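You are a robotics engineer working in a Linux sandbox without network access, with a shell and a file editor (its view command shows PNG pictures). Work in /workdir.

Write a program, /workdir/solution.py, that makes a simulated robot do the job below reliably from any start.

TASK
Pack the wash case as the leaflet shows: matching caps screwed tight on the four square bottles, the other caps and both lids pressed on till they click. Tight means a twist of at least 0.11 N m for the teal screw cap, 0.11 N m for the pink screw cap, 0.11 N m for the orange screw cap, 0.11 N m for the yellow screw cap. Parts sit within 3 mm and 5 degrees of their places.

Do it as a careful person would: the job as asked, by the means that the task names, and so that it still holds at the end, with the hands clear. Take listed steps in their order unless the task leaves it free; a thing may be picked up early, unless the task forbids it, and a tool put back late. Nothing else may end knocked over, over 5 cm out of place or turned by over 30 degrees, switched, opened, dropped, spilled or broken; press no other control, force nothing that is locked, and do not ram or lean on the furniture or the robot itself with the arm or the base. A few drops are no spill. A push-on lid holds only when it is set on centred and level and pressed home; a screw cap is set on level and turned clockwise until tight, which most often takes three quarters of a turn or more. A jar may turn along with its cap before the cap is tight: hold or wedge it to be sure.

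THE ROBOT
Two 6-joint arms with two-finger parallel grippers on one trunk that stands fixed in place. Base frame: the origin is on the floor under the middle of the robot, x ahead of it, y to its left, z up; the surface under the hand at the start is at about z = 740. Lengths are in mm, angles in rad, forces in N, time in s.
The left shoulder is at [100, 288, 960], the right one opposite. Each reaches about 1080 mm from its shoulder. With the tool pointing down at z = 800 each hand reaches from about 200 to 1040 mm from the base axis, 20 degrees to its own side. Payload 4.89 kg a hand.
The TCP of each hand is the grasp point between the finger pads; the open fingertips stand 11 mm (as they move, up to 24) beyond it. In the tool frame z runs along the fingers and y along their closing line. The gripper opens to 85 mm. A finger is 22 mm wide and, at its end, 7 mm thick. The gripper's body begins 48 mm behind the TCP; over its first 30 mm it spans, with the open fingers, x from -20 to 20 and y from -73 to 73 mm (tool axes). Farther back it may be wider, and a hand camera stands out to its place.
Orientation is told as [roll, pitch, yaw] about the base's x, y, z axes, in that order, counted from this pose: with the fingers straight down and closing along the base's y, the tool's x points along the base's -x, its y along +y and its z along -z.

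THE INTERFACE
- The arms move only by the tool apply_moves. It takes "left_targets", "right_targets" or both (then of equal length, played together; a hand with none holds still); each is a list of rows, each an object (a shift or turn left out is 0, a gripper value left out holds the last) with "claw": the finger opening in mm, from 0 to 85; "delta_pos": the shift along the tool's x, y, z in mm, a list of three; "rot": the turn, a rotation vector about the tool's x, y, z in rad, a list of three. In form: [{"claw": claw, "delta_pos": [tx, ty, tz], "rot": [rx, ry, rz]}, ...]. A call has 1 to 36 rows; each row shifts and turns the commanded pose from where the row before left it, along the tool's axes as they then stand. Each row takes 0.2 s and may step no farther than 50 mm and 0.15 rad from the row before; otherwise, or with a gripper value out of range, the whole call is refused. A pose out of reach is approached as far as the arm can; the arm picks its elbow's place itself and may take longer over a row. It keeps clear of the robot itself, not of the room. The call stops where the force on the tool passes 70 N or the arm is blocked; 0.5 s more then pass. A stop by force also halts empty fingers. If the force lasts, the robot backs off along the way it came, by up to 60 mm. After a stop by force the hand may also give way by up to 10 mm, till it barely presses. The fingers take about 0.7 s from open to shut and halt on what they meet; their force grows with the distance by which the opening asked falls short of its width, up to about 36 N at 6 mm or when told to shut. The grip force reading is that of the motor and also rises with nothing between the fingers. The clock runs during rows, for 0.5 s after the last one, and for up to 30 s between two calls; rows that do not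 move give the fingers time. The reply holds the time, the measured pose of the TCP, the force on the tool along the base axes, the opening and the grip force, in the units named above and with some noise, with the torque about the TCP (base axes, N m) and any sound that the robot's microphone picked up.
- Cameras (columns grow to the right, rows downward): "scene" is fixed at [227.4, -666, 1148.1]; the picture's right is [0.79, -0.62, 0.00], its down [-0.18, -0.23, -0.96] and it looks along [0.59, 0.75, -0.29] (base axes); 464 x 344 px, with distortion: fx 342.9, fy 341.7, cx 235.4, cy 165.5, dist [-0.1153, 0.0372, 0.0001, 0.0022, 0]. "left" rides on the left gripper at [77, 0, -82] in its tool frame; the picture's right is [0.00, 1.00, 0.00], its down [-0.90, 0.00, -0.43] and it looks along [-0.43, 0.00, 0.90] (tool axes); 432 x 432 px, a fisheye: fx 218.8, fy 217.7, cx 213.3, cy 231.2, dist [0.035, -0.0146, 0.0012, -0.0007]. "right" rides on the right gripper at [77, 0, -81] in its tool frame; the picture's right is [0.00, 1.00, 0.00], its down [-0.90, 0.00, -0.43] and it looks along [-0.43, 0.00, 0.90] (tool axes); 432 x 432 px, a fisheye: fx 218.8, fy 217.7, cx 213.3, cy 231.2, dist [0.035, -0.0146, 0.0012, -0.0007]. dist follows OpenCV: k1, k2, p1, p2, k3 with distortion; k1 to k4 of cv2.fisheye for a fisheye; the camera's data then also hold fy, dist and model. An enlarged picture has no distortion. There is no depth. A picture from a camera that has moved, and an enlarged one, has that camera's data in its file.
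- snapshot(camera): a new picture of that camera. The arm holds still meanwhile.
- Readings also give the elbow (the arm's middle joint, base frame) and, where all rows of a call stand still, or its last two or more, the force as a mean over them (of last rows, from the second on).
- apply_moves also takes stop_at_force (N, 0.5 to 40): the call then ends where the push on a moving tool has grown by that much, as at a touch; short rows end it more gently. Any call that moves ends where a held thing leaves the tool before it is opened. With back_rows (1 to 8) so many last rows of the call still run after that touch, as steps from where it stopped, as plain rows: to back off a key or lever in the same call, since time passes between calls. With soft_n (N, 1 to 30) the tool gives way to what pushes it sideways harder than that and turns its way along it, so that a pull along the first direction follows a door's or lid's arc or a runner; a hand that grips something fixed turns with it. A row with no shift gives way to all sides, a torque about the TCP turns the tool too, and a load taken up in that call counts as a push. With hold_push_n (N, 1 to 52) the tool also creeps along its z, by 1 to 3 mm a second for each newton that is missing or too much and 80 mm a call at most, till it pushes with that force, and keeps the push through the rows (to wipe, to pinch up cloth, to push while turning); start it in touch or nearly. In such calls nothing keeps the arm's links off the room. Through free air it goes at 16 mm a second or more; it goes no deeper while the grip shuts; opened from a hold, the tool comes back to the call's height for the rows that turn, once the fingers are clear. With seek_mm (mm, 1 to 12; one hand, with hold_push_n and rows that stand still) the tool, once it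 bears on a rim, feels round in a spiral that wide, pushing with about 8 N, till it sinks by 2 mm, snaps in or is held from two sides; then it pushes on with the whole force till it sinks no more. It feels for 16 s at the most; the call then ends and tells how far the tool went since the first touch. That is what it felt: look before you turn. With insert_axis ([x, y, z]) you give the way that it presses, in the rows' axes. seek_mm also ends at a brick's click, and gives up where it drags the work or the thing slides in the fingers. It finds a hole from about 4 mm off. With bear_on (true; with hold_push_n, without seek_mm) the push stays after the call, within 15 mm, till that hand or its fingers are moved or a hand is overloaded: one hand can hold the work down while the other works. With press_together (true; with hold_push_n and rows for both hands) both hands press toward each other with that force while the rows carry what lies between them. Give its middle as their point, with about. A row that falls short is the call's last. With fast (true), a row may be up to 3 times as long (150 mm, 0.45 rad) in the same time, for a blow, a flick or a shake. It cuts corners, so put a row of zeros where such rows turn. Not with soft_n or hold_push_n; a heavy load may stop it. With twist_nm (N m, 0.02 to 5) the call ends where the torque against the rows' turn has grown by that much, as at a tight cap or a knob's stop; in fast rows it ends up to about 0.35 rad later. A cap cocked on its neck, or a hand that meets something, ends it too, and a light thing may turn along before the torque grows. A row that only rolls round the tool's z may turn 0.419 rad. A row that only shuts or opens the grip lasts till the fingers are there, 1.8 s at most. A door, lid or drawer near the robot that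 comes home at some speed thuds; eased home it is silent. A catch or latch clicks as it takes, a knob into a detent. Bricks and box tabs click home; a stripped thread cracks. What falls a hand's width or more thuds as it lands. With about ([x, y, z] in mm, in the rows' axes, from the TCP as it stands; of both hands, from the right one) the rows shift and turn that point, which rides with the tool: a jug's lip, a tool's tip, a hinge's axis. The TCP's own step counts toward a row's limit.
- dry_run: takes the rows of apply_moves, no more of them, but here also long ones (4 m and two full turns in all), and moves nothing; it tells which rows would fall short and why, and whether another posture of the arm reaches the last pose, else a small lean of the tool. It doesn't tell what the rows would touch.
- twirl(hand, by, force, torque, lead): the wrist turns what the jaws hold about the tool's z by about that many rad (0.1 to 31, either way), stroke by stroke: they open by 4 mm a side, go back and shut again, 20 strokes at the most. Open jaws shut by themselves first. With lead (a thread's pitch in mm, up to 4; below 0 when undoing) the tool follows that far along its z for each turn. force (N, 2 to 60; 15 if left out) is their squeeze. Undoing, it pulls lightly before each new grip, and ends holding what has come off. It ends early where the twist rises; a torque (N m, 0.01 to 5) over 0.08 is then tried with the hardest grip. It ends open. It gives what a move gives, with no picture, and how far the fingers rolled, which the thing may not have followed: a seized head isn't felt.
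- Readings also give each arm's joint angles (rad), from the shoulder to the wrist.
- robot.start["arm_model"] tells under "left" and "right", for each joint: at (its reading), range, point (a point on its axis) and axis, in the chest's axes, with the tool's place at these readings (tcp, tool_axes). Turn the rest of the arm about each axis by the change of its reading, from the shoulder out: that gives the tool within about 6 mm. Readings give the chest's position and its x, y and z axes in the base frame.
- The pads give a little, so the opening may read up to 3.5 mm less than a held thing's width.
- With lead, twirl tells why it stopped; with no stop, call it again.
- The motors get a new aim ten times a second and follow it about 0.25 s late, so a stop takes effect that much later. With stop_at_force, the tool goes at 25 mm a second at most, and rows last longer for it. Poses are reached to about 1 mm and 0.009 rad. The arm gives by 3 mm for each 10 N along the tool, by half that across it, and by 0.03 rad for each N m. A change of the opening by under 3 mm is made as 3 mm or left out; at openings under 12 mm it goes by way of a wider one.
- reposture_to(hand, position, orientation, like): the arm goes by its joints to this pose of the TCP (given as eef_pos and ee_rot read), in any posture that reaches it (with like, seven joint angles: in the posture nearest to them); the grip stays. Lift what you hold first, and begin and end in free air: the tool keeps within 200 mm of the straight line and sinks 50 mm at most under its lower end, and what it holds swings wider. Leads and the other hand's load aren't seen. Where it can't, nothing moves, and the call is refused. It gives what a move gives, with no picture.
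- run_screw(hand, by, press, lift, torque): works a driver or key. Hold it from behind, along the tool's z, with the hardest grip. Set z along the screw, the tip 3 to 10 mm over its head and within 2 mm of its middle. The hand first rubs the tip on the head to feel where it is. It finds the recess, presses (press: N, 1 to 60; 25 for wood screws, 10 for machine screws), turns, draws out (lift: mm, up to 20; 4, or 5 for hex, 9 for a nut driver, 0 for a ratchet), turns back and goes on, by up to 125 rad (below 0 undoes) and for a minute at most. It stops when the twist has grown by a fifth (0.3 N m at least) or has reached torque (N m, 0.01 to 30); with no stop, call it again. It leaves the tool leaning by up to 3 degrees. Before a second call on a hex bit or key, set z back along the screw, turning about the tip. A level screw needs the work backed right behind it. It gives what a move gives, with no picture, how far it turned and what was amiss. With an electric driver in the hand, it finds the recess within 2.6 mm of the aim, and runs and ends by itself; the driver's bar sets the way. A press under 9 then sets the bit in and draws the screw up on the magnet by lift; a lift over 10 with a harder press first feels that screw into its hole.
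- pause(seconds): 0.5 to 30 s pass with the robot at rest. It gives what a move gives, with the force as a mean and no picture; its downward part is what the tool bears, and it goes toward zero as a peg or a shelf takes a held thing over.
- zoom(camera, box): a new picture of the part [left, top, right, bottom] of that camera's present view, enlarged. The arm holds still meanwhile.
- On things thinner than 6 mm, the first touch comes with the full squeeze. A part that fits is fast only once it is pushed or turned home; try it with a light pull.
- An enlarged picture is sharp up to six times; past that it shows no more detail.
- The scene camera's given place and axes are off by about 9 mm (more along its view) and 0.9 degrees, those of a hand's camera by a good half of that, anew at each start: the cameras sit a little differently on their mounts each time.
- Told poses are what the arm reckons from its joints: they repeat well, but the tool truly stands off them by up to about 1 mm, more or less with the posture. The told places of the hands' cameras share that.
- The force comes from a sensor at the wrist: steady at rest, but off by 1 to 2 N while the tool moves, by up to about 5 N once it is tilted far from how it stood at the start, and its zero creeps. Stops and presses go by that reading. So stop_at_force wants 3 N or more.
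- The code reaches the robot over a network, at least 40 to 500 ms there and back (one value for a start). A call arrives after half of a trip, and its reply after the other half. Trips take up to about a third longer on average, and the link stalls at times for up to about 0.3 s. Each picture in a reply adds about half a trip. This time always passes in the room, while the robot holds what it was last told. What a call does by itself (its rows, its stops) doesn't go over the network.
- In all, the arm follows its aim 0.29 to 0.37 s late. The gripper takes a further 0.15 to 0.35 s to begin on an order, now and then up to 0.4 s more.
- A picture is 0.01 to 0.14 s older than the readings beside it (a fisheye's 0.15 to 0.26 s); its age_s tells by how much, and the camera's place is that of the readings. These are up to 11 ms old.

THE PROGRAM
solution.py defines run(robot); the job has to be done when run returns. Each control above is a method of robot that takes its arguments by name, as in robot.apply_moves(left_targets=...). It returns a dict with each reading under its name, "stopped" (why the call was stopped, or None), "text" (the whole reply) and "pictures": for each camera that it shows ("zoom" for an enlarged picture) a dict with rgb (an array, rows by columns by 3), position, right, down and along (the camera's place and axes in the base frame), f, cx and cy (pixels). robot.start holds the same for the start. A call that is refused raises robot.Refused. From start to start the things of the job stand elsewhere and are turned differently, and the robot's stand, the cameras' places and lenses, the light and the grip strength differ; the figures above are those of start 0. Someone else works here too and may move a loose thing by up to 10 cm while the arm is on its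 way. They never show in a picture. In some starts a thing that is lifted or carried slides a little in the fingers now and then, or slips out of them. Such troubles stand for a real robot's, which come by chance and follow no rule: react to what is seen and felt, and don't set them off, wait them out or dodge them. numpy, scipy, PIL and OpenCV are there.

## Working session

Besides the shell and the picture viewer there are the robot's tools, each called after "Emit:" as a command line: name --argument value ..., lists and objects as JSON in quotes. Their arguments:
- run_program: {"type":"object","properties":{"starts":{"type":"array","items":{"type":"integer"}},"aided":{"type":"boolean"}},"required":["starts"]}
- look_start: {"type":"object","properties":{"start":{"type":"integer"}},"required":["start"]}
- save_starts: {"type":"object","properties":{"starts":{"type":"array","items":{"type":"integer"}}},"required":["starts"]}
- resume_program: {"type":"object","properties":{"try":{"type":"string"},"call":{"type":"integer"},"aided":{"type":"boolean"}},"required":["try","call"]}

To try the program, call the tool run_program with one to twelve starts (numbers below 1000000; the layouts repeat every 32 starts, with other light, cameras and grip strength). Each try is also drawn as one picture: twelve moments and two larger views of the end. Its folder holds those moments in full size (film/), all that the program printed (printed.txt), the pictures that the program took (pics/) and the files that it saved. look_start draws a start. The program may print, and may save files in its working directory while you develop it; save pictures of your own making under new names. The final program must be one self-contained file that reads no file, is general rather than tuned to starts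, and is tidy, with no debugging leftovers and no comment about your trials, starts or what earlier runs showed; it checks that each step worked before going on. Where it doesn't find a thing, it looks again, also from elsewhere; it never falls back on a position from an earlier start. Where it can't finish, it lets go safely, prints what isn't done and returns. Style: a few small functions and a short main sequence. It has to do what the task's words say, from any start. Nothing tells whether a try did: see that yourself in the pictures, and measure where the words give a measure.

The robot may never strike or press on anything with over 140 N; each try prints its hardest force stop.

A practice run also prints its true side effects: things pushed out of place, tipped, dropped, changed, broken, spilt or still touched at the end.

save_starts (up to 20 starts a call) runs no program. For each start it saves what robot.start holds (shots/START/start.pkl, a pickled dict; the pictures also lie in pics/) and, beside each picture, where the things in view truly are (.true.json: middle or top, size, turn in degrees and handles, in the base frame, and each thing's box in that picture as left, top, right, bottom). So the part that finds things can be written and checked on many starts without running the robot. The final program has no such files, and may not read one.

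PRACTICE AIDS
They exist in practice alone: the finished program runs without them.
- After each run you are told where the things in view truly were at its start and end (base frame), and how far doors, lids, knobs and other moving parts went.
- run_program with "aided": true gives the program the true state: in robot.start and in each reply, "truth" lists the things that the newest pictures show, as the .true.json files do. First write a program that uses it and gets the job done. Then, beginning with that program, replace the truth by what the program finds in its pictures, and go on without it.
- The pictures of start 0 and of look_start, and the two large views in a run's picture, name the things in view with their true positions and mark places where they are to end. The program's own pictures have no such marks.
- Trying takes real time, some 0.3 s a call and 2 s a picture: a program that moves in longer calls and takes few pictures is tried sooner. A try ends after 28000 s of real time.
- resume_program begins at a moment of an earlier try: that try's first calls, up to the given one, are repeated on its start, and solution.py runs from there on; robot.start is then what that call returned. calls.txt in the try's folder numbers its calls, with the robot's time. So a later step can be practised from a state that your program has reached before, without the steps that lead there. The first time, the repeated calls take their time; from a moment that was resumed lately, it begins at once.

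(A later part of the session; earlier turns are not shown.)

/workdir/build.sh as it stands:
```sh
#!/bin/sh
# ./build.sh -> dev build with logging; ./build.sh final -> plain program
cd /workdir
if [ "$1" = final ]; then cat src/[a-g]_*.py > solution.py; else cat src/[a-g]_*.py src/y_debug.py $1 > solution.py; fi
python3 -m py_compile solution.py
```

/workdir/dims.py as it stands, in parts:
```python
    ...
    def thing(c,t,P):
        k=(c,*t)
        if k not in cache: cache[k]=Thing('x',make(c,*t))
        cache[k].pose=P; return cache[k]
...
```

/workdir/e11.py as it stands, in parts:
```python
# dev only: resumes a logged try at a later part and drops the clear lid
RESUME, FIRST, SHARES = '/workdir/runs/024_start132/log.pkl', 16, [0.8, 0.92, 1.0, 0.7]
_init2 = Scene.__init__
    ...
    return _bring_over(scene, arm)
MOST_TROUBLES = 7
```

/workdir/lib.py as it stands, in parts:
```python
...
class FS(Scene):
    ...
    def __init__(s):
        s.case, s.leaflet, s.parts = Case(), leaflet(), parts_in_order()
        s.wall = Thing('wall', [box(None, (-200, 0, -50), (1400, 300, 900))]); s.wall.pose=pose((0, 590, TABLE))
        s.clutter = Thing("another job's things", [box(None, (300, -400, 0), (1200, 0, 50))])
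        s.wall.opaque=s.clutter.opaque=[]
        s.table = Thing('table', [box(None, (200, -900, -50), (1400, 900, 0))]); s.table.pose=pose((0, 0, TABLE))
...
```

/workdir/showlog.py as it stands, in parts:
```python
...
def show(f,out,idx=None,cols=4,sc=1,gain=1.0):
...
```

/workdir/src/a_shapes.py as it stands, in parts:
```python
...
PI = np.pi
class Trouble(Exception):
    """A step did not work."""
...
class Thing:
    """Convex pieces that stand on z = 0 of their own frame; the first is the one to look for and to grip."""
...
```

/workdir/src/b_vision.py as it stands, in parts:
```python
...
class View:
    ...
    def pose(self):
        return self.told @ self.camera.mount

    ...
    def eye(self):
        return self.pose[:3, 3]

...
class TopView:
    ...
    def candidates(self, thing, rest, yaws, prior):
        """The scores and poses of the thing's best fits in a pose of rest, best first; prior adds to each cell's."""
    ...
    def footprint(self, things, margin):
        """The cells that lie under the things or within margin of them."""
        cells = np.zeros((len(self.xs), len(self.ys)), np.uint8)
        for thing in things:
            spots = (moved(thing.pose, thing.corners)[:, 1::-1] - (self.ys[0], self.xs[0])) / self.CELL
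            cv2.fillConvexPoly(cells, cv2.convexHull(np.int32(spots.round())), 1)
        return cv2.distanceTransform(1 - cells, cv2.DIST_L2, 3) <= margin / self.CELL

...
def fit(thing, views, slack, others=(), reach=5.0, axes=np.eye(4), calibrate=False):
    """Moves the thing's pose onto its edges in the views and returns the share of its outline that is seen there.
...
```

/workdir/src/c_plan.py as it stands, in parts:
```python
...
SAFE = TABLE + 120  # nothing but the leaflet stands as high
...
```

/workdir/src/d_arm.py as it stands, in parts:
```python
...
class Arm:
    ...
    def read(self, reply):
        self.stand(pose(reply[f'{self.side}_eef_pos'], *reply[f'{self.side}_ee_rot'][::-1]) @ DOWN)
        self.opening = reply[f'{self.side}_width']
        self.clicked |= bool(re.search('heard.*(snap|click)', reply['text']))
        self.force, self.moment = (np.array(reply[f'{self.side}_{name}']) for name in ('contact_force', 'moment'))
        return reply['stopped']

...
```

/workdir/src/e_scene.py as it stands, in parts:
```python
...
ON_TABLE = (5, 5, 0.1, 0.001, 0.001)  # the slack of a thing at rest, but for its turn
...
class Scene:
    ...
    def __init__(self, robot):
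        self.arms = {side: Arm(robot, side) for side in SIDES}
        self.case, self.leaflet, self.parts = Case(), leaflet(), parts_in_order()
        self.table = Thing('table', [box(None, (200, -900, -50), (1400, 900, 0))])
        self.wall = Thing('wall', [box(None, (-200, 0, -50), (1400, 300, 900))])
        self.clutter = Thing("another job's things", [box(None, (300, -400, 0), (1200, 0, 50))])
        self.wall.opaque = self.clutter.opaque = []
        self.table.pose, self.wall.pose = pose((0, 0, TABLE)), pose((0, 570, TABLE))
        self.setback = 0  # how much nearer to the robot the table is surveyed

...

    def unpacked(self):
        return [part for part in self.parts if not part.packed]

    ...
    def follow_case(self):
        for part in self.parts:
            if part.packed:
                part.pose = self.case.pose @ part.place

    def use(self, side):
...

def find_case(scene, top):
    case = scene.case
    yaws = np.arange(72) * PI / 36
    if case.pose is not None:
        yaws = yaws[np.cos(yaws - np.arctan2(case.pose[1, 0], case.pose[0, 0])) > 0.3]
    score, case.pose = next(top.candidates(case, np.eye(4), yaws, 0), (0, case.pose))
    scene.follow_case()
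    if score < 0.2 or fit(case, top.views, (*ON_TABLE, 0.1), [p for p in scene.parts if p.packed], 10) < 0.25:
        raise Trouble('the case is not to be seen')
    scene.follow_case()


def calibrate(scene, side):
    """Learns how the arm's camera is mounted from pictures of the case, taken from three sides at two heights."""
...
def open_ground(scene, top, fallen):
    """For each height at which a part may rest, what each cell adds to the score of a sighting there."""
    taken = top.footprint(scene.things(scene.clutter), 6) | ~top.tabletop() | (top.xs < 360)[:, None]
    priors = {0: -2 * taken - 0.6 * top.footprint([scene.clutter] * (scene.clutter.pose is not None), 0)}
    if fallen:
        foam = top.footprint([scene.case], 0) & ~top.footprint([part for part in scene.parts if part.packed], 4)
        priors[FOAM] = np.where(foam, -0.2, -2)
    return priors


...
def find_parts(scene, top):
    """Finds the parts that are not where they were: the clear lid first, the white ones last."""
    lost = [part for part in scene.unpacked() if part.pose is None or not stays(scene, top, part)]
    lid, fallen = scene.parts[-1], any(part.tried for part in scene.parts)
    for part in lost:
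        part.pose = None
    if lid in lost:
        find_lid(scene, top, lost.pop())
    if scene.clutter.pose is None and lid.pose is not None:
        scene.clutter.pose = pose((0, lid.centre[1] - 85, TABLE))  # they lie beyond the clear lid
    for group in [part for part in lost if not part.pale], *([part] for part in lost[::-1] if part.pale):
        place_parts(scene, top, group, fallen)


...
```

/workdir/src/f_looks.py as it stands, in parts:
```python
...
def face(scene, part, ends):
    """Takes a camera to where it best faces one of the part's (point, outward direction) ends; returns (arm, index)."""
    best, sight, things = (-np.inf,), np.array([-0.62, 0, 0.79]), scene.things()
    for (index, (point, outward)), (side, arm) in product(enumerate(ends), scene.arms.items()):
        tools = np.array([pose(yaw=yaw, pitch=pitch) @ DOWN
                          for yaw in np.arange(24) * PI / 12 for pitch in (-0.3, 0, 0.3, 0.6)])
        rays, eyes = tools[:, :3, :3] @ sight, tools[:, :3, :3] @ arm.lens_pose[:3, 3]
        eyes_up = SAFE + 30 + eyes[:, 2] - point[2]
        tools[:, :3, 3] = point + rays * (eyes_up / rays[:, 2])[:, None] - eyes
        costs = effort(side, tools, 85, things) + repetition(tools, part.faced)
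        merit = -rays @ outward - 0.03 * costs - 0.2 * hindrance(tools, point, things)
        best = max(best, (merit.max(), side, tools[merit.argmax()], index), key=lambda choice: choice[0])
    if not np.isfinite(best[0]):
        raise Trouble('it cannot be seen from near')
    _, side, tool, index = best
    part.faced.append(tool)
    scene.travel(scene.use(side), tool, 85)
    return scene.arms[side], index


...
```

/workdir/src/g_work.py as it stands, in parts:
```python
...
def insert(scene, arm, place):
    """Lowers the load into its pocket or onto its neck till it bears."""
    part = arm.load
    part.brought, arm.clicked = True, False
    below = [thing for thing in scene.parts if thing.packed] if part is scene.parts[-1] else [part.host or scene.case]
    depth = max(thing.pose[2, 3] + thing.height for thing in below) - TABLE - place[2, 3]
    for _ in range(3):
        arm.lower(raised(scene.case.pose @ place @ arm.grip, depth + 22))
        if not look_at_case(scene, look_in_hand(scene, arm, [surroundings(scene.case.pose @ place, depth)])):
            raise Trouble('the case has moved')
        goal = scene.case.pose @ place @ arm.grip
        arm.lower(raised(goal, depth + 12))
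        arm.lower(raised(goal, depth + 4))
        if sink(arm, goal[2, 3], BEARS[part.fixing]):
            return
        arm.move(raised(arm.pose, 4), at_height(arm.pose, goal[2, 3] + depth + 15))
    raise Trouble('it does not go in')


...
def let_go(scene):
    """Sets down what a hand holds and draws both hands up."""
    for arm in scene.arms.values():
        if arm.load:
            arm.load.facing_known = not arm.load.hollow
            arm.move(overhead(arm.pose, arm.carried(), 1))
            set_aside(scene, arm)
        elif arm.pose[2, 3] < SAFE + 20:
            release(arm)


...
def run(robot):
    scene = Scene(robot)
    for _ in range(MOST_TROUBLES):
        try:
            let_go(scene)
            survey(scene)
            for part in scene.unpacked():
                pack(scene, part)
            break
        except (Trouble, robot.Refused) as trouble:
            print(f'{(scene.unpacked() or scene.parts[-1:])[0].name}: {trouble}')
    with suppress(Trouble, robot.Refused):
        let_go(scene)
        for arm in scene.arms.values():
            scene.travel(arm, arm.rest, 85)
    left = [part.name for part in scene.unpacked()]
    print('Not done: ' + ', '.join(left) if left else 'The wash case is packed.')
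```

View /workdir/v/a.png

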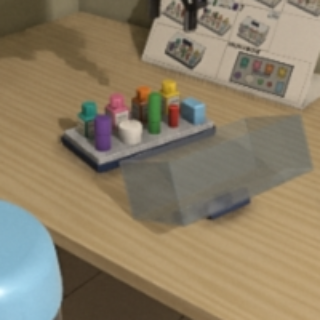

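```bash
cd /workdir && sed -i 's/\[0.8, 0.92, 1.0, 0.7\]/[0, 0.35, 0.6, 1.0, 0.94]/; s/^MOST_TROUBLES = 7/MOST_TROUBLES = 8/' e11.py && ./build.sh e11.py
```

```text
(no output)
```

Emit:
resume_program --try "024_start132" --call 486

```text
start 132: the program ran to its end; ended at 1506 s after 229 calls; force stops 0; side effects: none; picture: runs/028_start132/film.png
truly, at the start (base frame, mm): wash case middle [677.0, -67.0, 754.0], turned -16.0 degrees; shampoo bottle middle [599.0, 73.0, 776.0], turned 153.0 degrees; conditioner bottle middle [790.0, 338.0, 776.0], turned -42.0 degrees; shower gel bottle middle [686.0, 68.0, 776.0], turned 83.0 degrees; lotion bottle middle [652.0, 180.0, 776.0], turned 125.0 degrees; spray bottle middle [879.0, 254.0, 777.0], turned 132.0 degrees; cream pot middle [665.0, 350.0, 762.0], turned -57.0 degrees; travel toothbrush middle [857.0, 323.0, 785.0], turned -104.0 degrees; lip balm middle [770.0, 437.0, 771.0], turned 157.0 degrees; soap case middle [819.0, 201.0, 769.0], turned 140.0 degrees; teal screw cap middle [738.0, 251.0, 749.0], turned -166.0 degrees; pink screw cap middle [834.0, -199.0, 749.0], turned 173.0 degrees; orange screw cap middle [903.0, -23.0, 749.0], turned 61.0 degrees; yellow screw cap middle [817.0, 121.0, 749.0], turned -175.0 degrees; purple spray cap middle [888.0, 56.0, 753.0], turned -148.0 degrees; white pot lid middle [732.0, 148.0, 747.0], turned -150.0 degrees
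truly, at the end (base frame, mm): wash case middle [675.0, -67.0, 754.0], turned -16.0 degrees; shampoo bottle middle [600.0, -14.0, 782.0], turned 162.0 degrees; conditioner bottle middle [656.0, -30.0, 782.0], turned -18.0 degrees; shower gel bottle middle [712.0, -46.0, 782.0], turned 72.0 degrees; lotion bottle middle [767.0, -61.0, 782.0], turned 75.0 degrees; spray bottle middle [573.0, -71.0, 783.0], turned 153.0 degrees; cream pot middle [626.0, -87.0, 768.0], turned -114.0 degrees; travel toothbrush middle [676.0, -100.0, 791.0], turned -165.0 degrees; lip balm middle [716.0, -112.0, 777.0], turned -99.0 degrees; soap case middle [761.0, -124.0, 775.0], turned -16.0 degrees; teal screw cap middle [600.0, -14.0, 815.0], turned 164.0 degrees; pink screw cap middle [656.0, -30.0, 815.0], turned -101.0 degrees; orange screw cap middle [712.0, -46.0, 815.0], turned -163.0 degrees; yellow screw cap middle [767.0, -61.0, 815.0], turned 95.0 degrees; purple spray cap middle [573.0, -71.0, 813.0], turned 54.0 degrees; white pot lid middle [626.0, -87.0, 790.0], turned -121.0 degrees
clear lid: dropped on purpose
clear lid: dropped on purpose
clear lid: dropped on purpose
clear lid: it is not to be seen
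clear lid: it is not to be seen
clear lid: it is not where it was seen
clear lid: it is not to be seen
clear lid: it is not to be seen
Not done: clear lid
```

```bash
cd /workdir && cut -c1-170 runs/028_start132/log.txt | grep -v 'mounts\|let_go\|== \|choose_grip\|press>\|find_case' | sed -n 22,80p; python3 - <<'E'
import cv2,numpy as np,glob,pickle
fs=sorted(glob.glob('runs/028_start132/drop*.png'))[::-1][2:]
ims=[cv2.resize(cv2.imread(f)[130:330,150:350],(320,320)) for f in fs]
cv2.imwrite('v/a.png',np.hstack(ims))
E
```

```text
 130    DROP clear lid share 0.60 at [ 700.3  -142.14  918.82] case [675.26 -68.85 753.94]
 133 !! TROUBLE clear lid dropped on purpose
 161    FIT agreement clear lid #39 q=0.00 d [0. 0. 0.] deg [0. 0. 0.] at [ 700.3 -142.1  918.8]
 163    found [('clear lid', None)] case [675.26 -68.79 753.94]
 163 !! TROUBLE clear lid it is not to be seen
 192    found [('clear lid', None)] case [675.21 -68.76 753.93]
 192 !! TROUBLE clear lid it is not to be seen
 221    found [('clear lid', [722, -213, 858])] case [674.97 -68.41 753.93]
 221    grip right 9 [  0.     0.   119.78] fingers [ 0.  0. -1.] yaw [-0.02 -0.01  1.27] axis [-0.01  0.02  1.  ]
 227    FIT look_at clear lid #69 q=0.07 d [ 1.96 -2.08 -1.66] deg [ 5.13  3.26 10.52] at [ 724.  -214.7  856.3]
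 227 !! TROUBLE clear lid it is not where it was seen
 252    found [('clear lid', None)] case [674.92 -68.61 753.94]
 252 !! TROUBLE clear lid it is not to be seen
 281    found [('clear lid', None)] case [675.14 -68.68 753.93]
 281 !! TROUBLE clear lid it is not to be seen
 285 END
```

View /workdir/v/a.png

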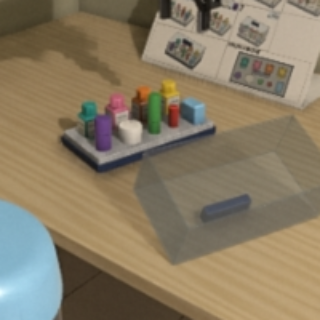

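```bash
cd /workdir && sed -i 's/\[0, 0.35, 0.6, 1.0, 0.94\]/[1.0, 0.96, 0.92]/; s/^MOST_TROUBLES = 8/MOST_TROUBLES = 6/' e11.py && ./build.sh e11.py
```

```text
(no output)
```

Emit:
resume_program --try "024_start132" --call 486

```text
start 132: the program ran to its end; ended at 1409 s after 176 calls; force stops 0; side effects: none; picture: runs/029_start132/film.png
truly, at the start (base frame, mm): wash case middle [677.0, -67.0, 754.0], turned -16.0 degrees; shampoo bottle middle [599.0, 73.0, 776.0], turned 153.0 degrees; conditioner bottle middle [790.0, 338.0, 776.0], turned -42.0 degrees; shower gel bottle middle [686.0, 68.0, 776.0], turned 83.0 degrees; lotion bottle middle [652.0, 180.0, 776.0], turned 125.0 degrees; spray bottle middle [879.0, 254.0, 777.0], turned 132.0 degrees; cream pot middle [665.0, 350.0, 762.0], turned -57.0 degrees; travel toothbrush middle [857.0, 323.0, 785.0], turned -104.0 degrees; lip balm middle [770.0, 437.0, 771.0], turned 157.0 degrees; soap case middle [819.0, 201.0, 769.0], turned 140.0 degrees; teal screw cap middle [738.0, 251.0, 749.0], turned -166.0 degrees; pink screw cap middle [834.0, -199.0, 749.0], turned 173.0 degrees; orange screw cap middle [903.0, -23.0, 749.0], turned 61.0 degrees; yellow screw cap middle [817.0, 121.0, 749.0], turned -175.0 degrees; purple spray cap middle [888.0, 56.0, 753.0], turned -148.0 degrees; white pot lid middle [732.0, 148.0, 747.0], turned -150.0 degrees
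truly, at the end (base frame, mm): wash case middle [675.0, -67.0, 754.0], turned -16.0 degrees; shampoo bottle middle [600.0, -14.0, 782.0], turned 162.0 degrees; conditioner bottle middle [656.0, -30.0, 782.0], turned -18.0 degrees; shower gel bottle middle [712.0, -46.0, 782.0], turned 72.0 degrees; lotion bottle middle [767.0, -62.0, 782.0], turned 72.0 degrees; spray bottle middle [573.0, -71.0, 783.0], turned 161.0 degrees; cream pot middle [626.0, -87.0, 768.0], turned -114.0 degrees; travel toothbrush middle [676.0, -100.0, 791.0], turned -165.0 degrees; lip balm middle [716.0, -112.0, 777.0], turned -99.0 degrees; soap case middle [761.0, -124.0, 775.0], turned -16.0 degrees; teal screw cap middle [600.0, -14.0, 815.0], turned 165.0 degrees; pink screw cap middle [656.0, -30.0, 815.0], turned -101.0 degrees; orange screw cap middle [712.0, -46.0, 815.0], turned -163.0 degrees; yellow screw cap middle [767.0, -62.0, 815.0], turned 92.0 degrees; purple spray cap middle [573.0, -71.0, 813.0], turned 62.0 degrees; white pot lid middle [626.0, -87.0, 790.0], turned -121.0 degrees
clear lid: dropped on purpose
clear lid: the case is not to be seen
clear lid: the case is not to be seen
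clear lid: the case is not to be seen
clear lid: the case is not to be seen
clear lid: the case is not to be seen
Not done: clear lid
```

```bash
cd /workdir && cut -c1-170 runs/029_start132/log.txt | grep -v 'mounts\|let_go\|== \|choose_grip\|press>\|find_case' | sed -n 6,60p; python3 - <<'E'
import cv2,numpy as np,glob,pickle
fs=sorted(glob.glob('runs/029_start132/drop*.png'))[::-1]
ims=[cv2.resize(cv2.imread(f)[130:330,150:350],(320,320)) for f in fs]
cv2.imwrite('v/a.png',np.hstack(ims))
E
```

```text
  44    DROP clear lid share 1.00 at [675.66 -68.28 918.72] case [675.21 -68.5  753.94]
  47 !! TROUBLE clear lid dropped on purpose
  74 !! TROUBLE survey the case is not to be seen
 101 !! TROUBLE survey the case is not to be seen
 128 !! TROUBLE survey the case is not to be seen
 158 !! TROUBLE survey the case is not to be seen
 184 !! TROUBLE survey the case is not to be seen
 186 END
```

View /workdir/v/a.png

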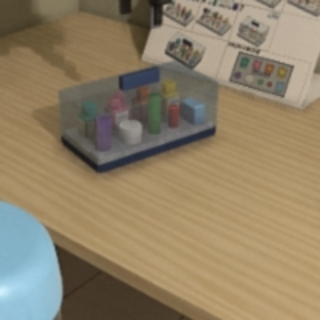

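```bash
cd /workdir && python3 - <<'E'
def sub(p,a,b):
    s=open(p).read(); assert s.count(a)==1,(p,a,s.count(a)); open(p,'w').write(s.replace(a,b))
sub('src/e_scene.py','''def find_case(scene, top):
    case = scene.case
    yaws = np.arange(72) * PI / 36
    if case.pose is not None:
        yaws = yaws[np.cos(yaws - np.arctan2(case.pose[1, 0], case.pose[0, 0])) > 0.3]
    score, case.pose = next(top.candidates(case, np.eye(4), yaws, 0), (0, case.pose))
    scene.follow_case()
    if score < 0.2 or fit(case, top.views, (*ON_TABLE, 0.1), [p for p in scene.parts if p.packed], 10) < 0.25:
        raise Trouble('the case is not to be seen')
    scene.follow_case()
''','''def find_case(scene, top):
    """Places the case and all that is packed in it; under the clear lid its foam does not show."""
    case, before, yaws = scene.case, scene.case.pose, np.arange(72) * PI / 36
    if before is not None:
        yaws = yaws[np.cos(yaws - np.arctan2(before[1, 0], before[0, 0])) > 0.3]
    score, case.pose = next(top.candidates(case, np.eye(4), yaws, 0), (0, before))
    scene.follow_case()
    seen = score > 0.2 and fit(case, top.views, (*ON_TABLE, 0.1), scene.packed(), 10) > 0.25
    case.pose = case.pose if seen else before
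    scene.follow_case()
    if not seen and not scene.lid.tried:
        raise Trouble('the case is not to be seen')
''')
sub('src/e_scene.py','''    def unpacked(self):''','''    def packed(self):
        return [part for part in self.parts if part.packed]

    def unpacked(self):''')
sub('src/e_scene.py','''        for part in self.parts:
            if part.packed:
                part.pose = self.case.pose @ part.place
''','''        for part in self.packed():
            part.pose = self.case.pose @ part.place
''')
sub('src/e_scene.py','''        self.table = Thing('table',''','''        self.lid = self.parts[-1]
        self.table = Thing('table',''')
sub('src/e_scene.py',"top.footprint([part for part in scene.parts if part.packed], 4)","top.footprint(scene.packed(), 4)")
sub('src/e_scene.py',"lid, fallen = scene.parts[-1], any","lid, fallen = scene.lid, any")
sub('src/g_work.py',"below = [thing for thing in scene.parts if thing.packed] if part is scene.parts[-1] else [part.host or scene.case]","below = scene.packed() if part is scene.lid else [part.host or scene.case]")
sub('src/g_work.py',"print(f'{(scene.unpacked() or scene.parts[-1:])[0].name}: {trouble}')","print(f'{next(iter(scene.unpacked()), scene.lid).name}: {trouble}')")
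sub('src/g_work.py',"arm.pose[2, 3] < SAFE + 20","arm.pose[2, 3] < SAFE + 40")
sub('src/f_looks.py',"eyes_up = SAFE + 30 + eyes[:, 2] - point[2]","eyes_up = max(SAFE - point[2], 0) + 30 + eyes[:, 2]")
sub('lib.py',"        s.wall = Thing('wall'","        s.lid=s.parts[-1]\n        s.wall = Thing('wall'")
E
./build.sh e11.py
```

```text
(no output)
```

Emit:
resume_program --try "024_start132" --call 486

```text
start 132: the program ran to its end; ended at 1436 s after 183 calls; force stops 0; side effects: none; picture: runs/030_start132/film.png
truly, at the start (base frame, mm): wash case middle [677.0, -67.0, 754.0], turned -16.0 degrees; shampoo bottle middle [599.0, 73.0, 776.0], turned 153.0 degrees; conditioner bottle middle [790.0, 338.0, 776.0], turned -42.0 degrees; shower gel bottle middle [686.0, 68.0, 776.0], turned 83.0 degrees; lotion bottle middle [652.0, 180.0, 776.0], turned 125.0 degrees; spray bottle middle [879.0, 254.0, 777.0], turned 132.0 degrees; cream pot middle [665.0, 350.0, 762.0], turned -57.0 degrees; travel toothbrush middle [857.0, 323.0, 785.0], turned -104.0 degrees; lip balm middle [770.0, 437.0, 771.0], turned 157.0 degrees; soap case middle [819.0, 201.0, 769.0], turned 140.0 degrees; teal screw cap middle [738.0, 251.0, 749.0], turned -166.0 degrees; pink screw cap middle [834.0, -199.0, 749.0], turned 173.0 degrees; orange screw cap middle [903.0, -23.0, 749.0], turned 61.0 degrees; yellow screw cap middle [817.0, 121.0, 749.0], turned -175.0 degrees; purple spray cap middle [888.0, 56.0, 753.0], turned -148.0 degrees; white pot lid middle [732.0, 148.0, 747.0], turned -150.0 degrees
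truly, at the end (base frame, mm): wash case middle [671.0, -67.0, 754.0], turned -13.0 degrees; shampoo bottle middle [594.0, -18.0, 782.0], turned 167.0 degrees; conditioner bottle middle [651.0, -31.0, 782.0], turned -14.0 degrees; shower gel bottle middle [707.0, -45.0, 782.0], turned 76.0 degrees; lotion bottle middle [763.0, -59.0, 782.0], turned 76.0 degrees; spray bottle middle [568.0, -75.0, 783.0], turned 162.0 degrees; cream pot middle [624.0, -88.0, 768.0], turned -112.0 degrees; travel toothbrush middle [674.0, -100.0, 791.0], turned -163.0 degrees; lip balm middle [714.0, -111.0, 777.0], turned -96.0 degrees; soap case middle [759.0, -121.0, 775.0], turned -13.0 degrees; teal screw cap middle [594.0, -18.0, 815.0], turned 169.0 degrees; pink screw cap middle [651.0, -31.0, 815.0], turned -96.0 degrees; orange screw cap middle [707.0, -45.0, 815.0], turned -159.0 degrees; yellow screw cap middle [763.0, -59.0, 815.0], turned 96.0 degrees; purple spray cap middle [568.0, -75.0, 813.0], turned 63.0 degrees; white pot lid middle [624.0, -88.0, 790.0], turned -119.0 degrees
clear lid: dropped on purpose
clear lid: dropped on purpose
clear lid: dropped on purpose
The wash case is packed.
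```

```bash
cd /workdir && cut -c1-170 runs/030_start132/log.txt | grep -v 'mounts\|let_go\|== \|choose_grip\|press>\|find_case' | sed -n 6,60p; python3 - <<'E'
import cv2,numpy as np,glob,pickle
fs=sorted(glob.glob('runs/030_start132/drop*.png'))[::-1]
ims=[cv2.resize(cv2.imread(f)[130:330,150:350],(320,320)) for f in fs]
cv2.imwrite('v/a.png',np.hstack(ims))
E
```

```text
  45    DROP clear lid share 1.00 at [676.68 -68.08 918.67] case [675.23 -68.73 753.94]
  48 !! TROUBLE clear lid dropped on purpose
  79    FIT agreement clear lid #17 q=0.07 d [-0.04  0.43  0.23] deg [-3.2   1.2   4.83] at [676.6 -67.7 918.9]
  82    found [('clear lid', [680, -71, 819])] case [675.23 -68.73 753.94]
  82    grip left 9 [  0.     0.   119.78] fingers [ 0.  0. -1.] yaw [-0.    0.05 -0.28] axis [0.05 0.   1.  ]
  87    FIT look_at clear lid #23 q=0.90 d [0.47 4.86 2.7 ] deg [ 3.05 -1.    0.15] at [680.7 -66.1 822. ]
  89    FIT look_at clear lid #24 q=0.95 d [-0.05  0.24 -0.01] deg [0.31 0.05 0.07] at [680.7 -65.9 822. ]
  94    FIT look_at_grip clear lid #25 q=0.90 d [0.58 0.59 0.  ] deg [-0.   -0.    0.05] at [681.1 -66.4 821.9]
  99    DROP clear lid share 0.96 at [678.31 -67.14 922.43] case [675.23 -68.73 753.94]
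 101 !! TROUBLE clear lid dropped on purpose
 135    FIT agreement clear lid #30 q=0.09 d [0.09 0.   0.31] deg [0.5  0.03 7.46] at [678.4 -67.1 922.7]
 137    found [('clear lid', [680, -69, 820])] case [675.23 -68.73 753.94]
 137    grip right 9 [  0.     0.   119.78] fingers [ 0.  0. -1.] yaw [0.01 0.04 2.87] axis [ 0.04 -0.01  1.  ]
 146    FIT look_at clear lid #36 q=0.89 d [ 0.12 -1.39  2.14] deg [-0.66  0.5  -0.18] at [680.  -70.6 821.9]
 148    FIT look_at clear lid #37 q=0.87 d [-0.03  0.05  0.3 ] deg [-0.35 -0.02  0.12] at [680.  -70.5 822.2]
 153    FIT look_at_grip clear lid #38 q=0.82 d [-0.67  1.13 -0.01] deg [-0.  0. -0.] at [680.3 -71.9 822.2]
 162    DROP clear lid share 0.92 at [675.75 -69.42 917.63] case [675.23 -68.73 753.94]
 165 !! TROUBLE clear lid dropped on purpose
 196    FIT agreement clear lid #43 q=0.10 d [-0.01 -0.54 -0.49] deg [ 3.58 -0.92  1.04] at [675.7 -70.  917.1]
 199    found [('clear lid', [682, -70, 819])] case [675.23 -68.73 753.94]
 199    grip left 9 [  0.     0.   119.78] fingers [ 0.  0. -1.] yaw [ 0.01  0.03 -0.27] axis [ 0.03 -0.01  1.  ]
 203    FIT look_at clear lid #49 q=0.92 d [-0.34  2.57  1.59] deg [0.63 0.25 0.2 ] at [681.7 -67.  821. ]
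 206    FIT look_at clear lid #50 q=0.91 d [0.17 2.38 0.73] deg [ 2.44 -0.28  0.  ] at [681.9 -64.7 821.8]
 210    FIT look_at_grip clear lid #51 q=0.89 d [0.3  0.32 0.  ] deg [-0.    0.   -0.07] at [681.9 -65.5 821.7]
 215    FIT look_in_hand clear lid #52 q=0.91 d [-0. -0.  0.] deg [-0.01  0.   -0.  ] at [675.7 -69.2 918.7]
 215    FIT look_in_hand clear lid #52 q=0.95 d [-0.   -0.17  0.3 ] deg [-0.    0.29 -0.01] at [675.7 -69.4 918.4]
 215    FIT look_at_case wash case #52 q=0.55 d [ 0.59  2.12 -0.  ] deg [-0.    0.    0.26] at [675.8 -66.6 753.9]
 217    FIT look_in_hand clear lid #53 q=0.94 d [-0. -0.  0.] deg [-0.04  0.   -0.02] at [675.4 -67.  920.3]
 217    FIT look_in_hand clear lid #53 q=0.97 d [-0.05 -0.18  0.21] deg [-0.    0.22 -0.01] at [675.4 -67.2 920.1]
 217    FIT look_at_case wash case #53 q=0.59 d [-0.14  0.26 -0.  ] deg [0.   0.   0.09] at [675.7 -66.4 753.9]
 228    sink>feel t=1401.4 l [675.  -67.8 888.6] w 16.0 F [-0.1 -0.2 -1.5] Mz -0.03 | stopped in row 33 (left hand): the force on the tool changed by as much as was asked
 230    sink>feel t=1403.0 l [674.8 -67.6 887.4] w 16.0 F [ 0.2 -0.1 -1.7] Mz -0.03 | stopped in row 5 (left hand): the force on the tool changed by as much as was asked;
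 254    insert>sink t=1413.9 l [669.8 -68.  880.4] w 16.0 F [-0.9  1.5 -1.1] Mz -0.11 | the left tool went since the first touch: [-4.9, -1.0, 0.4] stopped in row 4 (left
 257    sink>feel t=1415.2 l [670.  -67.6 879.9] w 16.0 F [-0.6  0.3 -1.5] Mz -0.04 | stopped in row 3 (left hand): the force on the tool changed by as much as was asked;
 288 END
```

View /workdir/v/a.png

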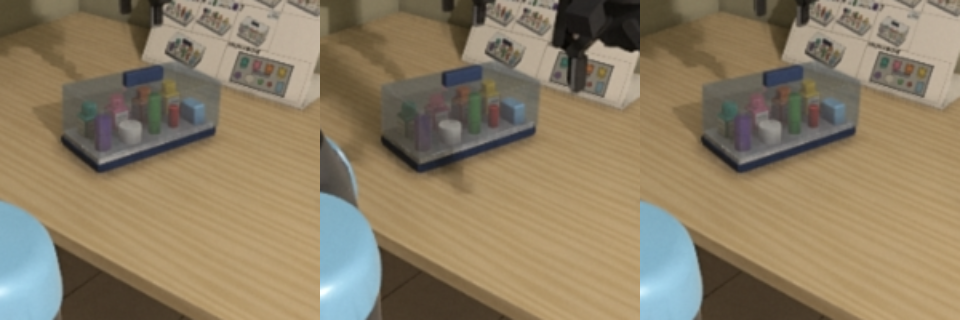

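```bash
cd /workdir && cat > t42.py <<'E'
import sys,re,glob,collections
R=collections.defaultdict(list)
for f in sorted(sum([glob.glob(f'runs/{r}_start*/log.txt') for r in sys.argv[1:]],[])):
    part=None; n=0; seek=False; ev=[]
    for l in list(open(f))+['   == pack end']:
        if '== pack' in l or '== survey' in l:
            if part and ev: R[part].append((f.split('/')[1][9:],ev))
            part=l.split('== pack ')[-1].strip() if 'pack' in l else None; ev=[]
        elif 'sink>feel' in l: ev.append('f%.0f'%float(re.search(r'\[ *[-\d.]+ +[-\d.]+ +([\d.]+)',l)[1]))
        elif 'insert>sink' in l: ev.append('SEEK')
        elif 'snap' in l or 'click' in l:
            m=re.search(r'F \[ *[-\d.]+ +[-\d.]+ +([-\d.]+)',l); ev.append('snap%.0f'%float(m[1]) if m else 'noclick')
for p,v in R.items():
    odd=[(s,e) for s,e in v if sum(x[0]=='f' for x in e)>1]
    print(p,len(v),'odd',odd,'snaps',sorted(int(x[4:]) for s,e in v for x in e if x[:4]=='snap'))
E
python3 t42.py 024 022 018
```

```text
shampoo bottle 36 odd [] snaps []
conditioner bottle 35 odd [('110', ['f822', 'f802']), ('116', ['f823', 'f802']), ('127', ['f821', 'f802'])] snaps []
shower gel bottle 35 odd [('108', ['f826', 'f805']), ('116', ['f822', 'f802']), ('114', ['f821', 'f801']), ('117', ['f822', 'f802']), ('136', ['f831', 'f809'])] snaps []
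lotion bottle 35 odd [('108', ['f823', 'f823', 'SEEK', 'f802']), ('140', ['f822', 'f802'])] snaps []
teal screw cap 33 odd [('103', ['f845', 'f840']), ('104', ['f845', 'f844', 'SEEK', 'f839']), ('107', ['f846', 'f846', 'SEEK', 'f840']), ('113', ['f845', 'f840']), ('115', ['f845', 'f840']), ('118', ['f845', 'f844', 'SEEK', 'f839']), ('121', ['f845', 'f840']), ('123', ['f844', 'f840']), ('124', ['f844', 'f844', 'SEEK', 'f838']), ('141', ['f845', 'f840'])] snaps []
pink screw cap 33 odd [('103', ['f845', 'f840']), ('104', ['f845', 'f845', 'SEEK', 'f840']), ('108', ['f845', 'f845', 'SEEK', 'f839']), ('115', ['f844', 'f840']), ('117', ['f846', 'f844', 'SEEK', 'f838']), ('118', ['f844', 'f840']), ('121', ['f845', 'f840']), ('124', ['f844', 'f840']), ('135', ['f844', 'f840']), ('138', ['f845', 'f844', 'SEEK', 'f839']), ('140', ['f843', 'f839'])] snaps []
orange screw cap 33 odd [('103', ['f845', 'f844', 'SEEK', 'f839']), ('108', ['f843', 'f843', 'SEEK', 'f836']), ('113', ['f845', 'f845', 'SEEK', 'f838']), ('115', ['f844', 'f840']), ('116', ['f846', 'f840']), ('124', ['f844', 'f840']), ('130', ['f844', 'f839']), ('135', ['f845', 'f840']), ('138', ['f844', 'f840']), ('139', ['f845', 'f839'])] snaps []
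yellow screw cap 33 odd [('103', ['f844', 'f839']), ('104', ['f843', 'f840']), ('108', ['f844', 'f843', 'SEEK', 'f836']), ('113', ['f844', 'f840']), ('122', ['f840', 'f836']), ('125', ['f844', 'f840']), ('133', ['f844', 'f839']), ('137', ['f845', 'f845', 'SEEK', 'f838'])] snaps []
toothbrush 33 odd [('125', ['f817', 'f816', 'SEEK', 'f797']), ('136', ['f819', 'f798'])] snaps []
cream pot 31 odd [('110', ['f813', 'f793']), ('115', ['f813', 'f793']), ('117', ['f814', 'f794']), ('120', ['f818', 'f817', 'SEEK', 'f797']), ('136', ['f816', 'f796'])] snaps []
spray bottle 28 odd [('117', ['f823', 'f822', 'SEEK', 'f803']), ('123', ['f823', 'f802']), ('131', ['f822', 'f802']), ('136', ['f822', 'f822', 'SEEK', 'f801'])] snaps []
soap case 28 odd [('104', ['f822', 'f802']), ('125', ['f821', 'f821', 'SEEK', 'f803']), ('140', ['f822', 'f802'])] snaps []
lip balm 28 odd [('110', ['f827', 'f826', 'SEEK', 'f806']), ('112', ['f826', 'f806']), ('115', ['f828', 'f827', 'SEEK', 'f806']), ('116', ['f827', 'f826', 'SEEK', 'f805']), ('120', ['f826', 'f826', 'SEEK', 'f805']), ('133', ['f828', 'f827', 'SEEK', 'f806']), ('136', ['f826', 'f806'])] snaps []
green tube cap 27 odd [('104', ['f836', 'f832', 'snap21']), ('108', ['f837', 'f836', 'SEEK', 'f833', 'snap22']), ('110', ['f837', 'f832', 'snap19']), ('112', ['f836', 'f835', 'SEEK', 'f831']), ('113', ['f836', 'f835', 'SEEK', 'f831']), ('115', ['f838', 'f837', 'SEEK', 'f832']), ('116', ['f835', 'f832', 'snap21']), ('117', ['f836', 'f836', 'SEEK', 'f831']), ('122', ['f836', 'f832', 'snap22']), ('123', ['f836', 'f835']), ('124', ['f836', 'f832', 'snap23']), ('127', ['f836', 'f832', 'snap23']), ('133', ['f836', 'f831']), ('135', ['f835', 'f832', 'snap22']), ('140', ['f836', 'f835'])] snaps [13, 13, 14, 14, 15, 16, 18, 19, 20, 21, 21, 22, 22, 22, 23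, 23, 25, 26, 26, 28]
white pot lid 28 odd [('104', ['f813', 'f812', 'SEEK', 'f808']), ('108', ['f814', 'f811', 'noclick']), ('110', ['f816', 'f815', 'SEEK', 'f810', 'snap19']), ('112', ['f814', 'f808']), ('115', ['f813', 'f809', 'snap30']), ('116', ['f814', 'f808']), ('117', ['f812', 'f808', 'snap23']), ('118', ['f815', 'f810', 'snap20']), ('122', ['f814', 'f809', 'snap15']), ('124', ['f814', 'f810', 'snap19']), ('125', ['f814', 'f809', 'snap18']), ('130', ['f816', 'f815', 'SEEK', 'f810', 'snap22']), ('132', ['f814', 'f814', 'SEEK', 'f810', 'snap14']), ('133', ['f812', 'f811', 'SEEK', 'f808', 'snap18']), ('140', ['f814', 'f807'])] snaps [14, 15, 16, 16, 18, 18, 19, 19, 19, 19, 20, 20, 21, 21, 22, 23, 24, 24, 24, 27, 28, 28, 30]
purple spray cap 26 odd [('104', ['f837', 'f836', 'SEEK', 'f830', 'snap20']), ('108', ['f838', 'f837', 'SEEK', 'f831', 'snap20']), ('110', ['f836', 'f831', 'snap29']), ('115', ['f836', 'f831', 'snap30']), ('118', ['f836', 'f835', 'SEEK', 'f830', 'snap16']), ('123', ['f836', 'f830', 'snap26']), ('124', ['f836', 'f829']), ('125', ['f837', 'f835', 'SEEK', 'f831', 'snap20']), ('127', ['f836', 'f830', 'snap25']), ('132', ['f836', 'f830', 'snap20']), ('133', ['f836', 'f831', 'snap18']), ('135', ['f836', 'f830', 'snap17']), ('138', ['f836', 'f836', 'SEEK', 'f831', 'snap27']), ('141', ['f836', 'f835', 'SEEK', 'f831', 'snap24'])] snaps [14, 14, 16, 17, 17, 18, 18, 18, 19, 20, 20, 20, 20, 20, 20, 20, 23, 24, 24, 25, 26, 27, 28, 29, 30]
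clear lid 26 odd [('113', ['f887', 'f880', 'snap27']), ('115', ['f888', 'f888', 'SEEK', 'f879', 'snap26']), ('122', ['f888', 'f888', 'SEEK', 'f879', 'snap22']), ('131', ['f895', 'f894', 'SEEK', 'f886', 'snap23']), ('133', ['f893', 'f886', 'snap22']), ('135', ['f888', 'f880', 'snap25']), ('141', ['f887', 'f887', 'SEEK', 'f879', 'snap18'])] snaps [15, 16, 18, 19, 19, 20, 21, 22, 22, 23, 23, 25, 26, 26, 27, 27, 27, 27, 28, 28, 28, 28, 31, 33, 34, 36]
```

```bash
cd /workdir && for s in 131 133; do grep -A40 '== pack clear lid' runs/024_start$s/log.txt | cut -c1-170 | grep -v 'press>push.*| $'; done; grep -h 'f\b\|press>\|sink' runs/024_start140/log.txt | grep -B3 -A2 'l \[6[34].*83[0-9]\.[0-9]\] w 2[12]' | cut -c1-250 | head -20
```

```text
1227 == pack clear lid
1227  - choose_grip clear lid
1227    grip right 9 [  0.     0.   119.78] fingers [ 0.  0. -1.] yaw [0.   0.   0.21] axis [ 0. -0.  1.]
1233    FIT look_at clear lid #159 q=1.00 d [-1.38  0.48  0.02] deg [-0.  -0.   0.4] at [ 676.  -313.1  798.2]
1235    FIT look_at clear lid #160 q=1.00 d [-0.23  0.2   0.02] deg [ 0.   -0.    0.09] at [ 675.8 -312.8  798.3]
1239    FIT look_at_grip clear lid #161 q=1.00 d [-0.19 -0.16 -0.01] deg [ 0.    0.   -0.04] at [ 675.7 -313.2  798.3]
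1245    FIT look_in_hand clear lid #162 q=0.61 d [-0. -0.  0.] deg [-0.  0. -0.] at [597.9  -9.7 918.2]
1245    FIT look_in_hand clear lid #162 q=0.99 d [ 0.18 -0.1   6.29] deg [-0.    0.34 -0.01] at [597.7  -9.9 911.9]
1245    FIT look_at_case wash case #162 q=0.50 d [ 0.44 -0.58 -0.  ] deg [ 0.   -0.   -0.11] at [597.5 -10.3 754. ]
1248    FIT look_in_hand clear lid #163 q=0.98 d [0. 0. 0.] deg [ 0.01 -0.   -0.02] at [596.3 -10.9 920.8]
1248    FIT look_in_hand clear lid #163 q=0.98 d [-0.2   0.03  0.13] deg [ 0.   -0.26 -0.02] at [596.4 -10.8 920.7]
1248    FIT look_at_case wash case #163 q=0.46 d [-0.22 -0.27 -0.  ] deg [-0.    0.   -0.07] at [597.3 -10.5 754. ]
1260    sink>feel t=1222.3 r [598.7 -10.3 894.6] w 15.9 F [-1.   1.  -1.2] Mz -0.03 | stopped in row 34 (right hand): the force on the tool changed by as much as was aske
1263    sink>feel t=1223.8 r [598.8 -10.1 894.4] w 15.9 F [-0.9  1.2  1.7] Mz -0.11 | stopped in row 4 (right hand): the force on the tool changed by as much as was asked
1273    insert>sink t=1227.8 r [597.6  -9.1 885.9] w 15.9 F [-2.2  0.1  0.8] Mz -0.04 | the right tool went since the first touch: [-1.2, 0.9, -8.4] stopped in row 4 (rig
1276    sink>feel t=1229.0 r [597.4  -9.3 885.6] w 15.9 F [-2.2  0.3  1. ] Mz -0.04 | stopped in row 4 (right hand): the force on the tool changed by as much as was asked
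1292    press>push t=1237.0 r [596.8  -9.5 884.3] w 15.9 F [-8.1 -3.9 23.1] Mz -0.03 | heard: snap
1300  - let_go
1303 END
1496 == pack clear lid
1496  - choose_grip clear lid
1496    grip right 9 [  0.     0.   119.78] fingers [ 0.  0. -1.] yaw [ 0.   -0.    0.03] axis [-0. -0.  1.]
1499    FIT look_at clear lid #188 q=0.99 d [-1.09  0.3   0.02] deg [ 0.   -0.    0.82] at [ 751.8 -291.3  798.3]
1502    FIT look_at clear lid #189 q=0.99 d [-0.13 -0.18  0.02] deg [ 0.   -0.    0.01] at [ 751.7 -291.4  798.3]
1506    FIT look_at_grip clear lid #190 q=0.99 d [-0.08  0.77 -0.  ] deg [-0.    0.    0.05] at [ 751.6 -291.   798.3]
1514    FIT look_in_hand clear lid #191 q=0.54 d [-0. -0.  0.] deg [-0.01  0.   -0.01] at [766.2  -9.8 917. ]
1514    FIT look_in_hand clear lid #191 q=0.98 d [ 0.32 -0.11  4.9 ] deg [-0.    0.35 -0.01] at [766.3 -10.1 912.1]
1514    FIT look_at_case wash case #191 q=0.58 d [-0.2 -0.2 -0. ] deg [-0.   -0.   -0.11] at [764.7 -11.5 753.9]
1517    FIT look_in_hand clear lid #192 q=0.95 d [ 0.  0. -0.] deg [ 0.03 -0.    0.  ] at [764.8 -12.2 920.6]
1517    FIT look_in_hand clear lid #192 q=0.96 d [ 0.04  0.12 -0.02] deg [ 0.    0.08 -0.01] at [764.7 -12.3 920.6]
1517    FIT look_at_case wash case #192 q=0.65 d [-0.41  0.31  0.  ] deg [0.   0.   0.07] at [764.3 -11.2 753.9]
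1528    sink>feel t=1562.5 r [764.4  -9.8 892.9] w 15.9 F [ 1.2  1.3 -0.2] Mz 0.0 | stopped in row 34 (right hand): the force on the tool changed by as much as was asked;
1532    sink>feel t=1564.9 r [764.7 -11.3 885.5] w 15.9 F [ 0.9 -1.7  1.1] Mz -0.01 | stopped in row 8 (right hand): the force on the tool changed by as much as was asked
1552    press>push t=1575.8 r [764.8 -12.8 882.9] w 15.9 F [-2.8 -8.8 22.4] Mz 0.01 | heard: snap
1560  - let_go
1562 END
1010    sink>feel t=1015.7 l [678.6  36.3 821.6] w 25.9 F [-0.3  0.1 -0.3] Mz 0.0 | stopped in row 6 (left hand): the force on the tool changed by as much as was asked; the commanded pose now lies on the row's line, as far along as the tool got
1016    sink>feel t=1018.9 l [678.8  36.1 802.1] w 25.9 F [-1.   1.   1.3] Mz -0.02 | stopped in row 12 (left hand): the force on the tool changed by as much as was asked; the commanded pose now lies on the row's line, as far along as the tool got
1063    sink>feel t=1065.4 r [661.2  -5.3 806. ] w 18.9 F [ 0.8 -0.9  0.8] Mz 0.01 | stopped in row 14 (right hand): the force on the tool changed by as much as was asked; the commanded pose now lies on the row's line, as far along as the tool got
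1184    sink>feel t=1191.2 l [649.9 -46.4 836.2] w 22.0 F [-0.6  0.6  0.9] Mz -0.02 | stopped in row 21 (left hand): the force on the tool changed by as much as was asked; the commanded pose now lies on the row's line, as far along as the tool got
1188    sink>feel t=1193.0 l [649.6 -46.  835.2] w 21.7 F [-2.2  1.1 -0.4] Mz -0.02 | heard: snap stopped in row 5 (left hand): the force on the tool changed by as much as was asked; the commanded pose now lies on the row's line, as far along as the 
1193    press>push t=1195.6 l [649.7 -45.8 830.9] w 21.7 F [-3.3  1.3  5.1] Mz -0.01 | 
1236    sink>feel t=1237.3 l [632.  -93.6 814.2] w 39.2 F [-0.5  0.7  0.4] Mz -0.02 | stopped in row 5 (left hand): the force on the tool changed by as much as was asked; the commanded pose now lies on the row's line, as far along as the tool got
1240    sink>feel t=1239.5 l [632.3 -94.2 807.3] w 39.2 F [-2.2 -0.1  0. ] Mz -0.01 | heard: snap stopped in row 7 (left hand): the force on the tool changed by as much as was asked; the commanded pose now lies on the row's line, as far along as the 
```

```bash
cd /workdir && ./build.sh e10.py
```

```text
(no output)
```

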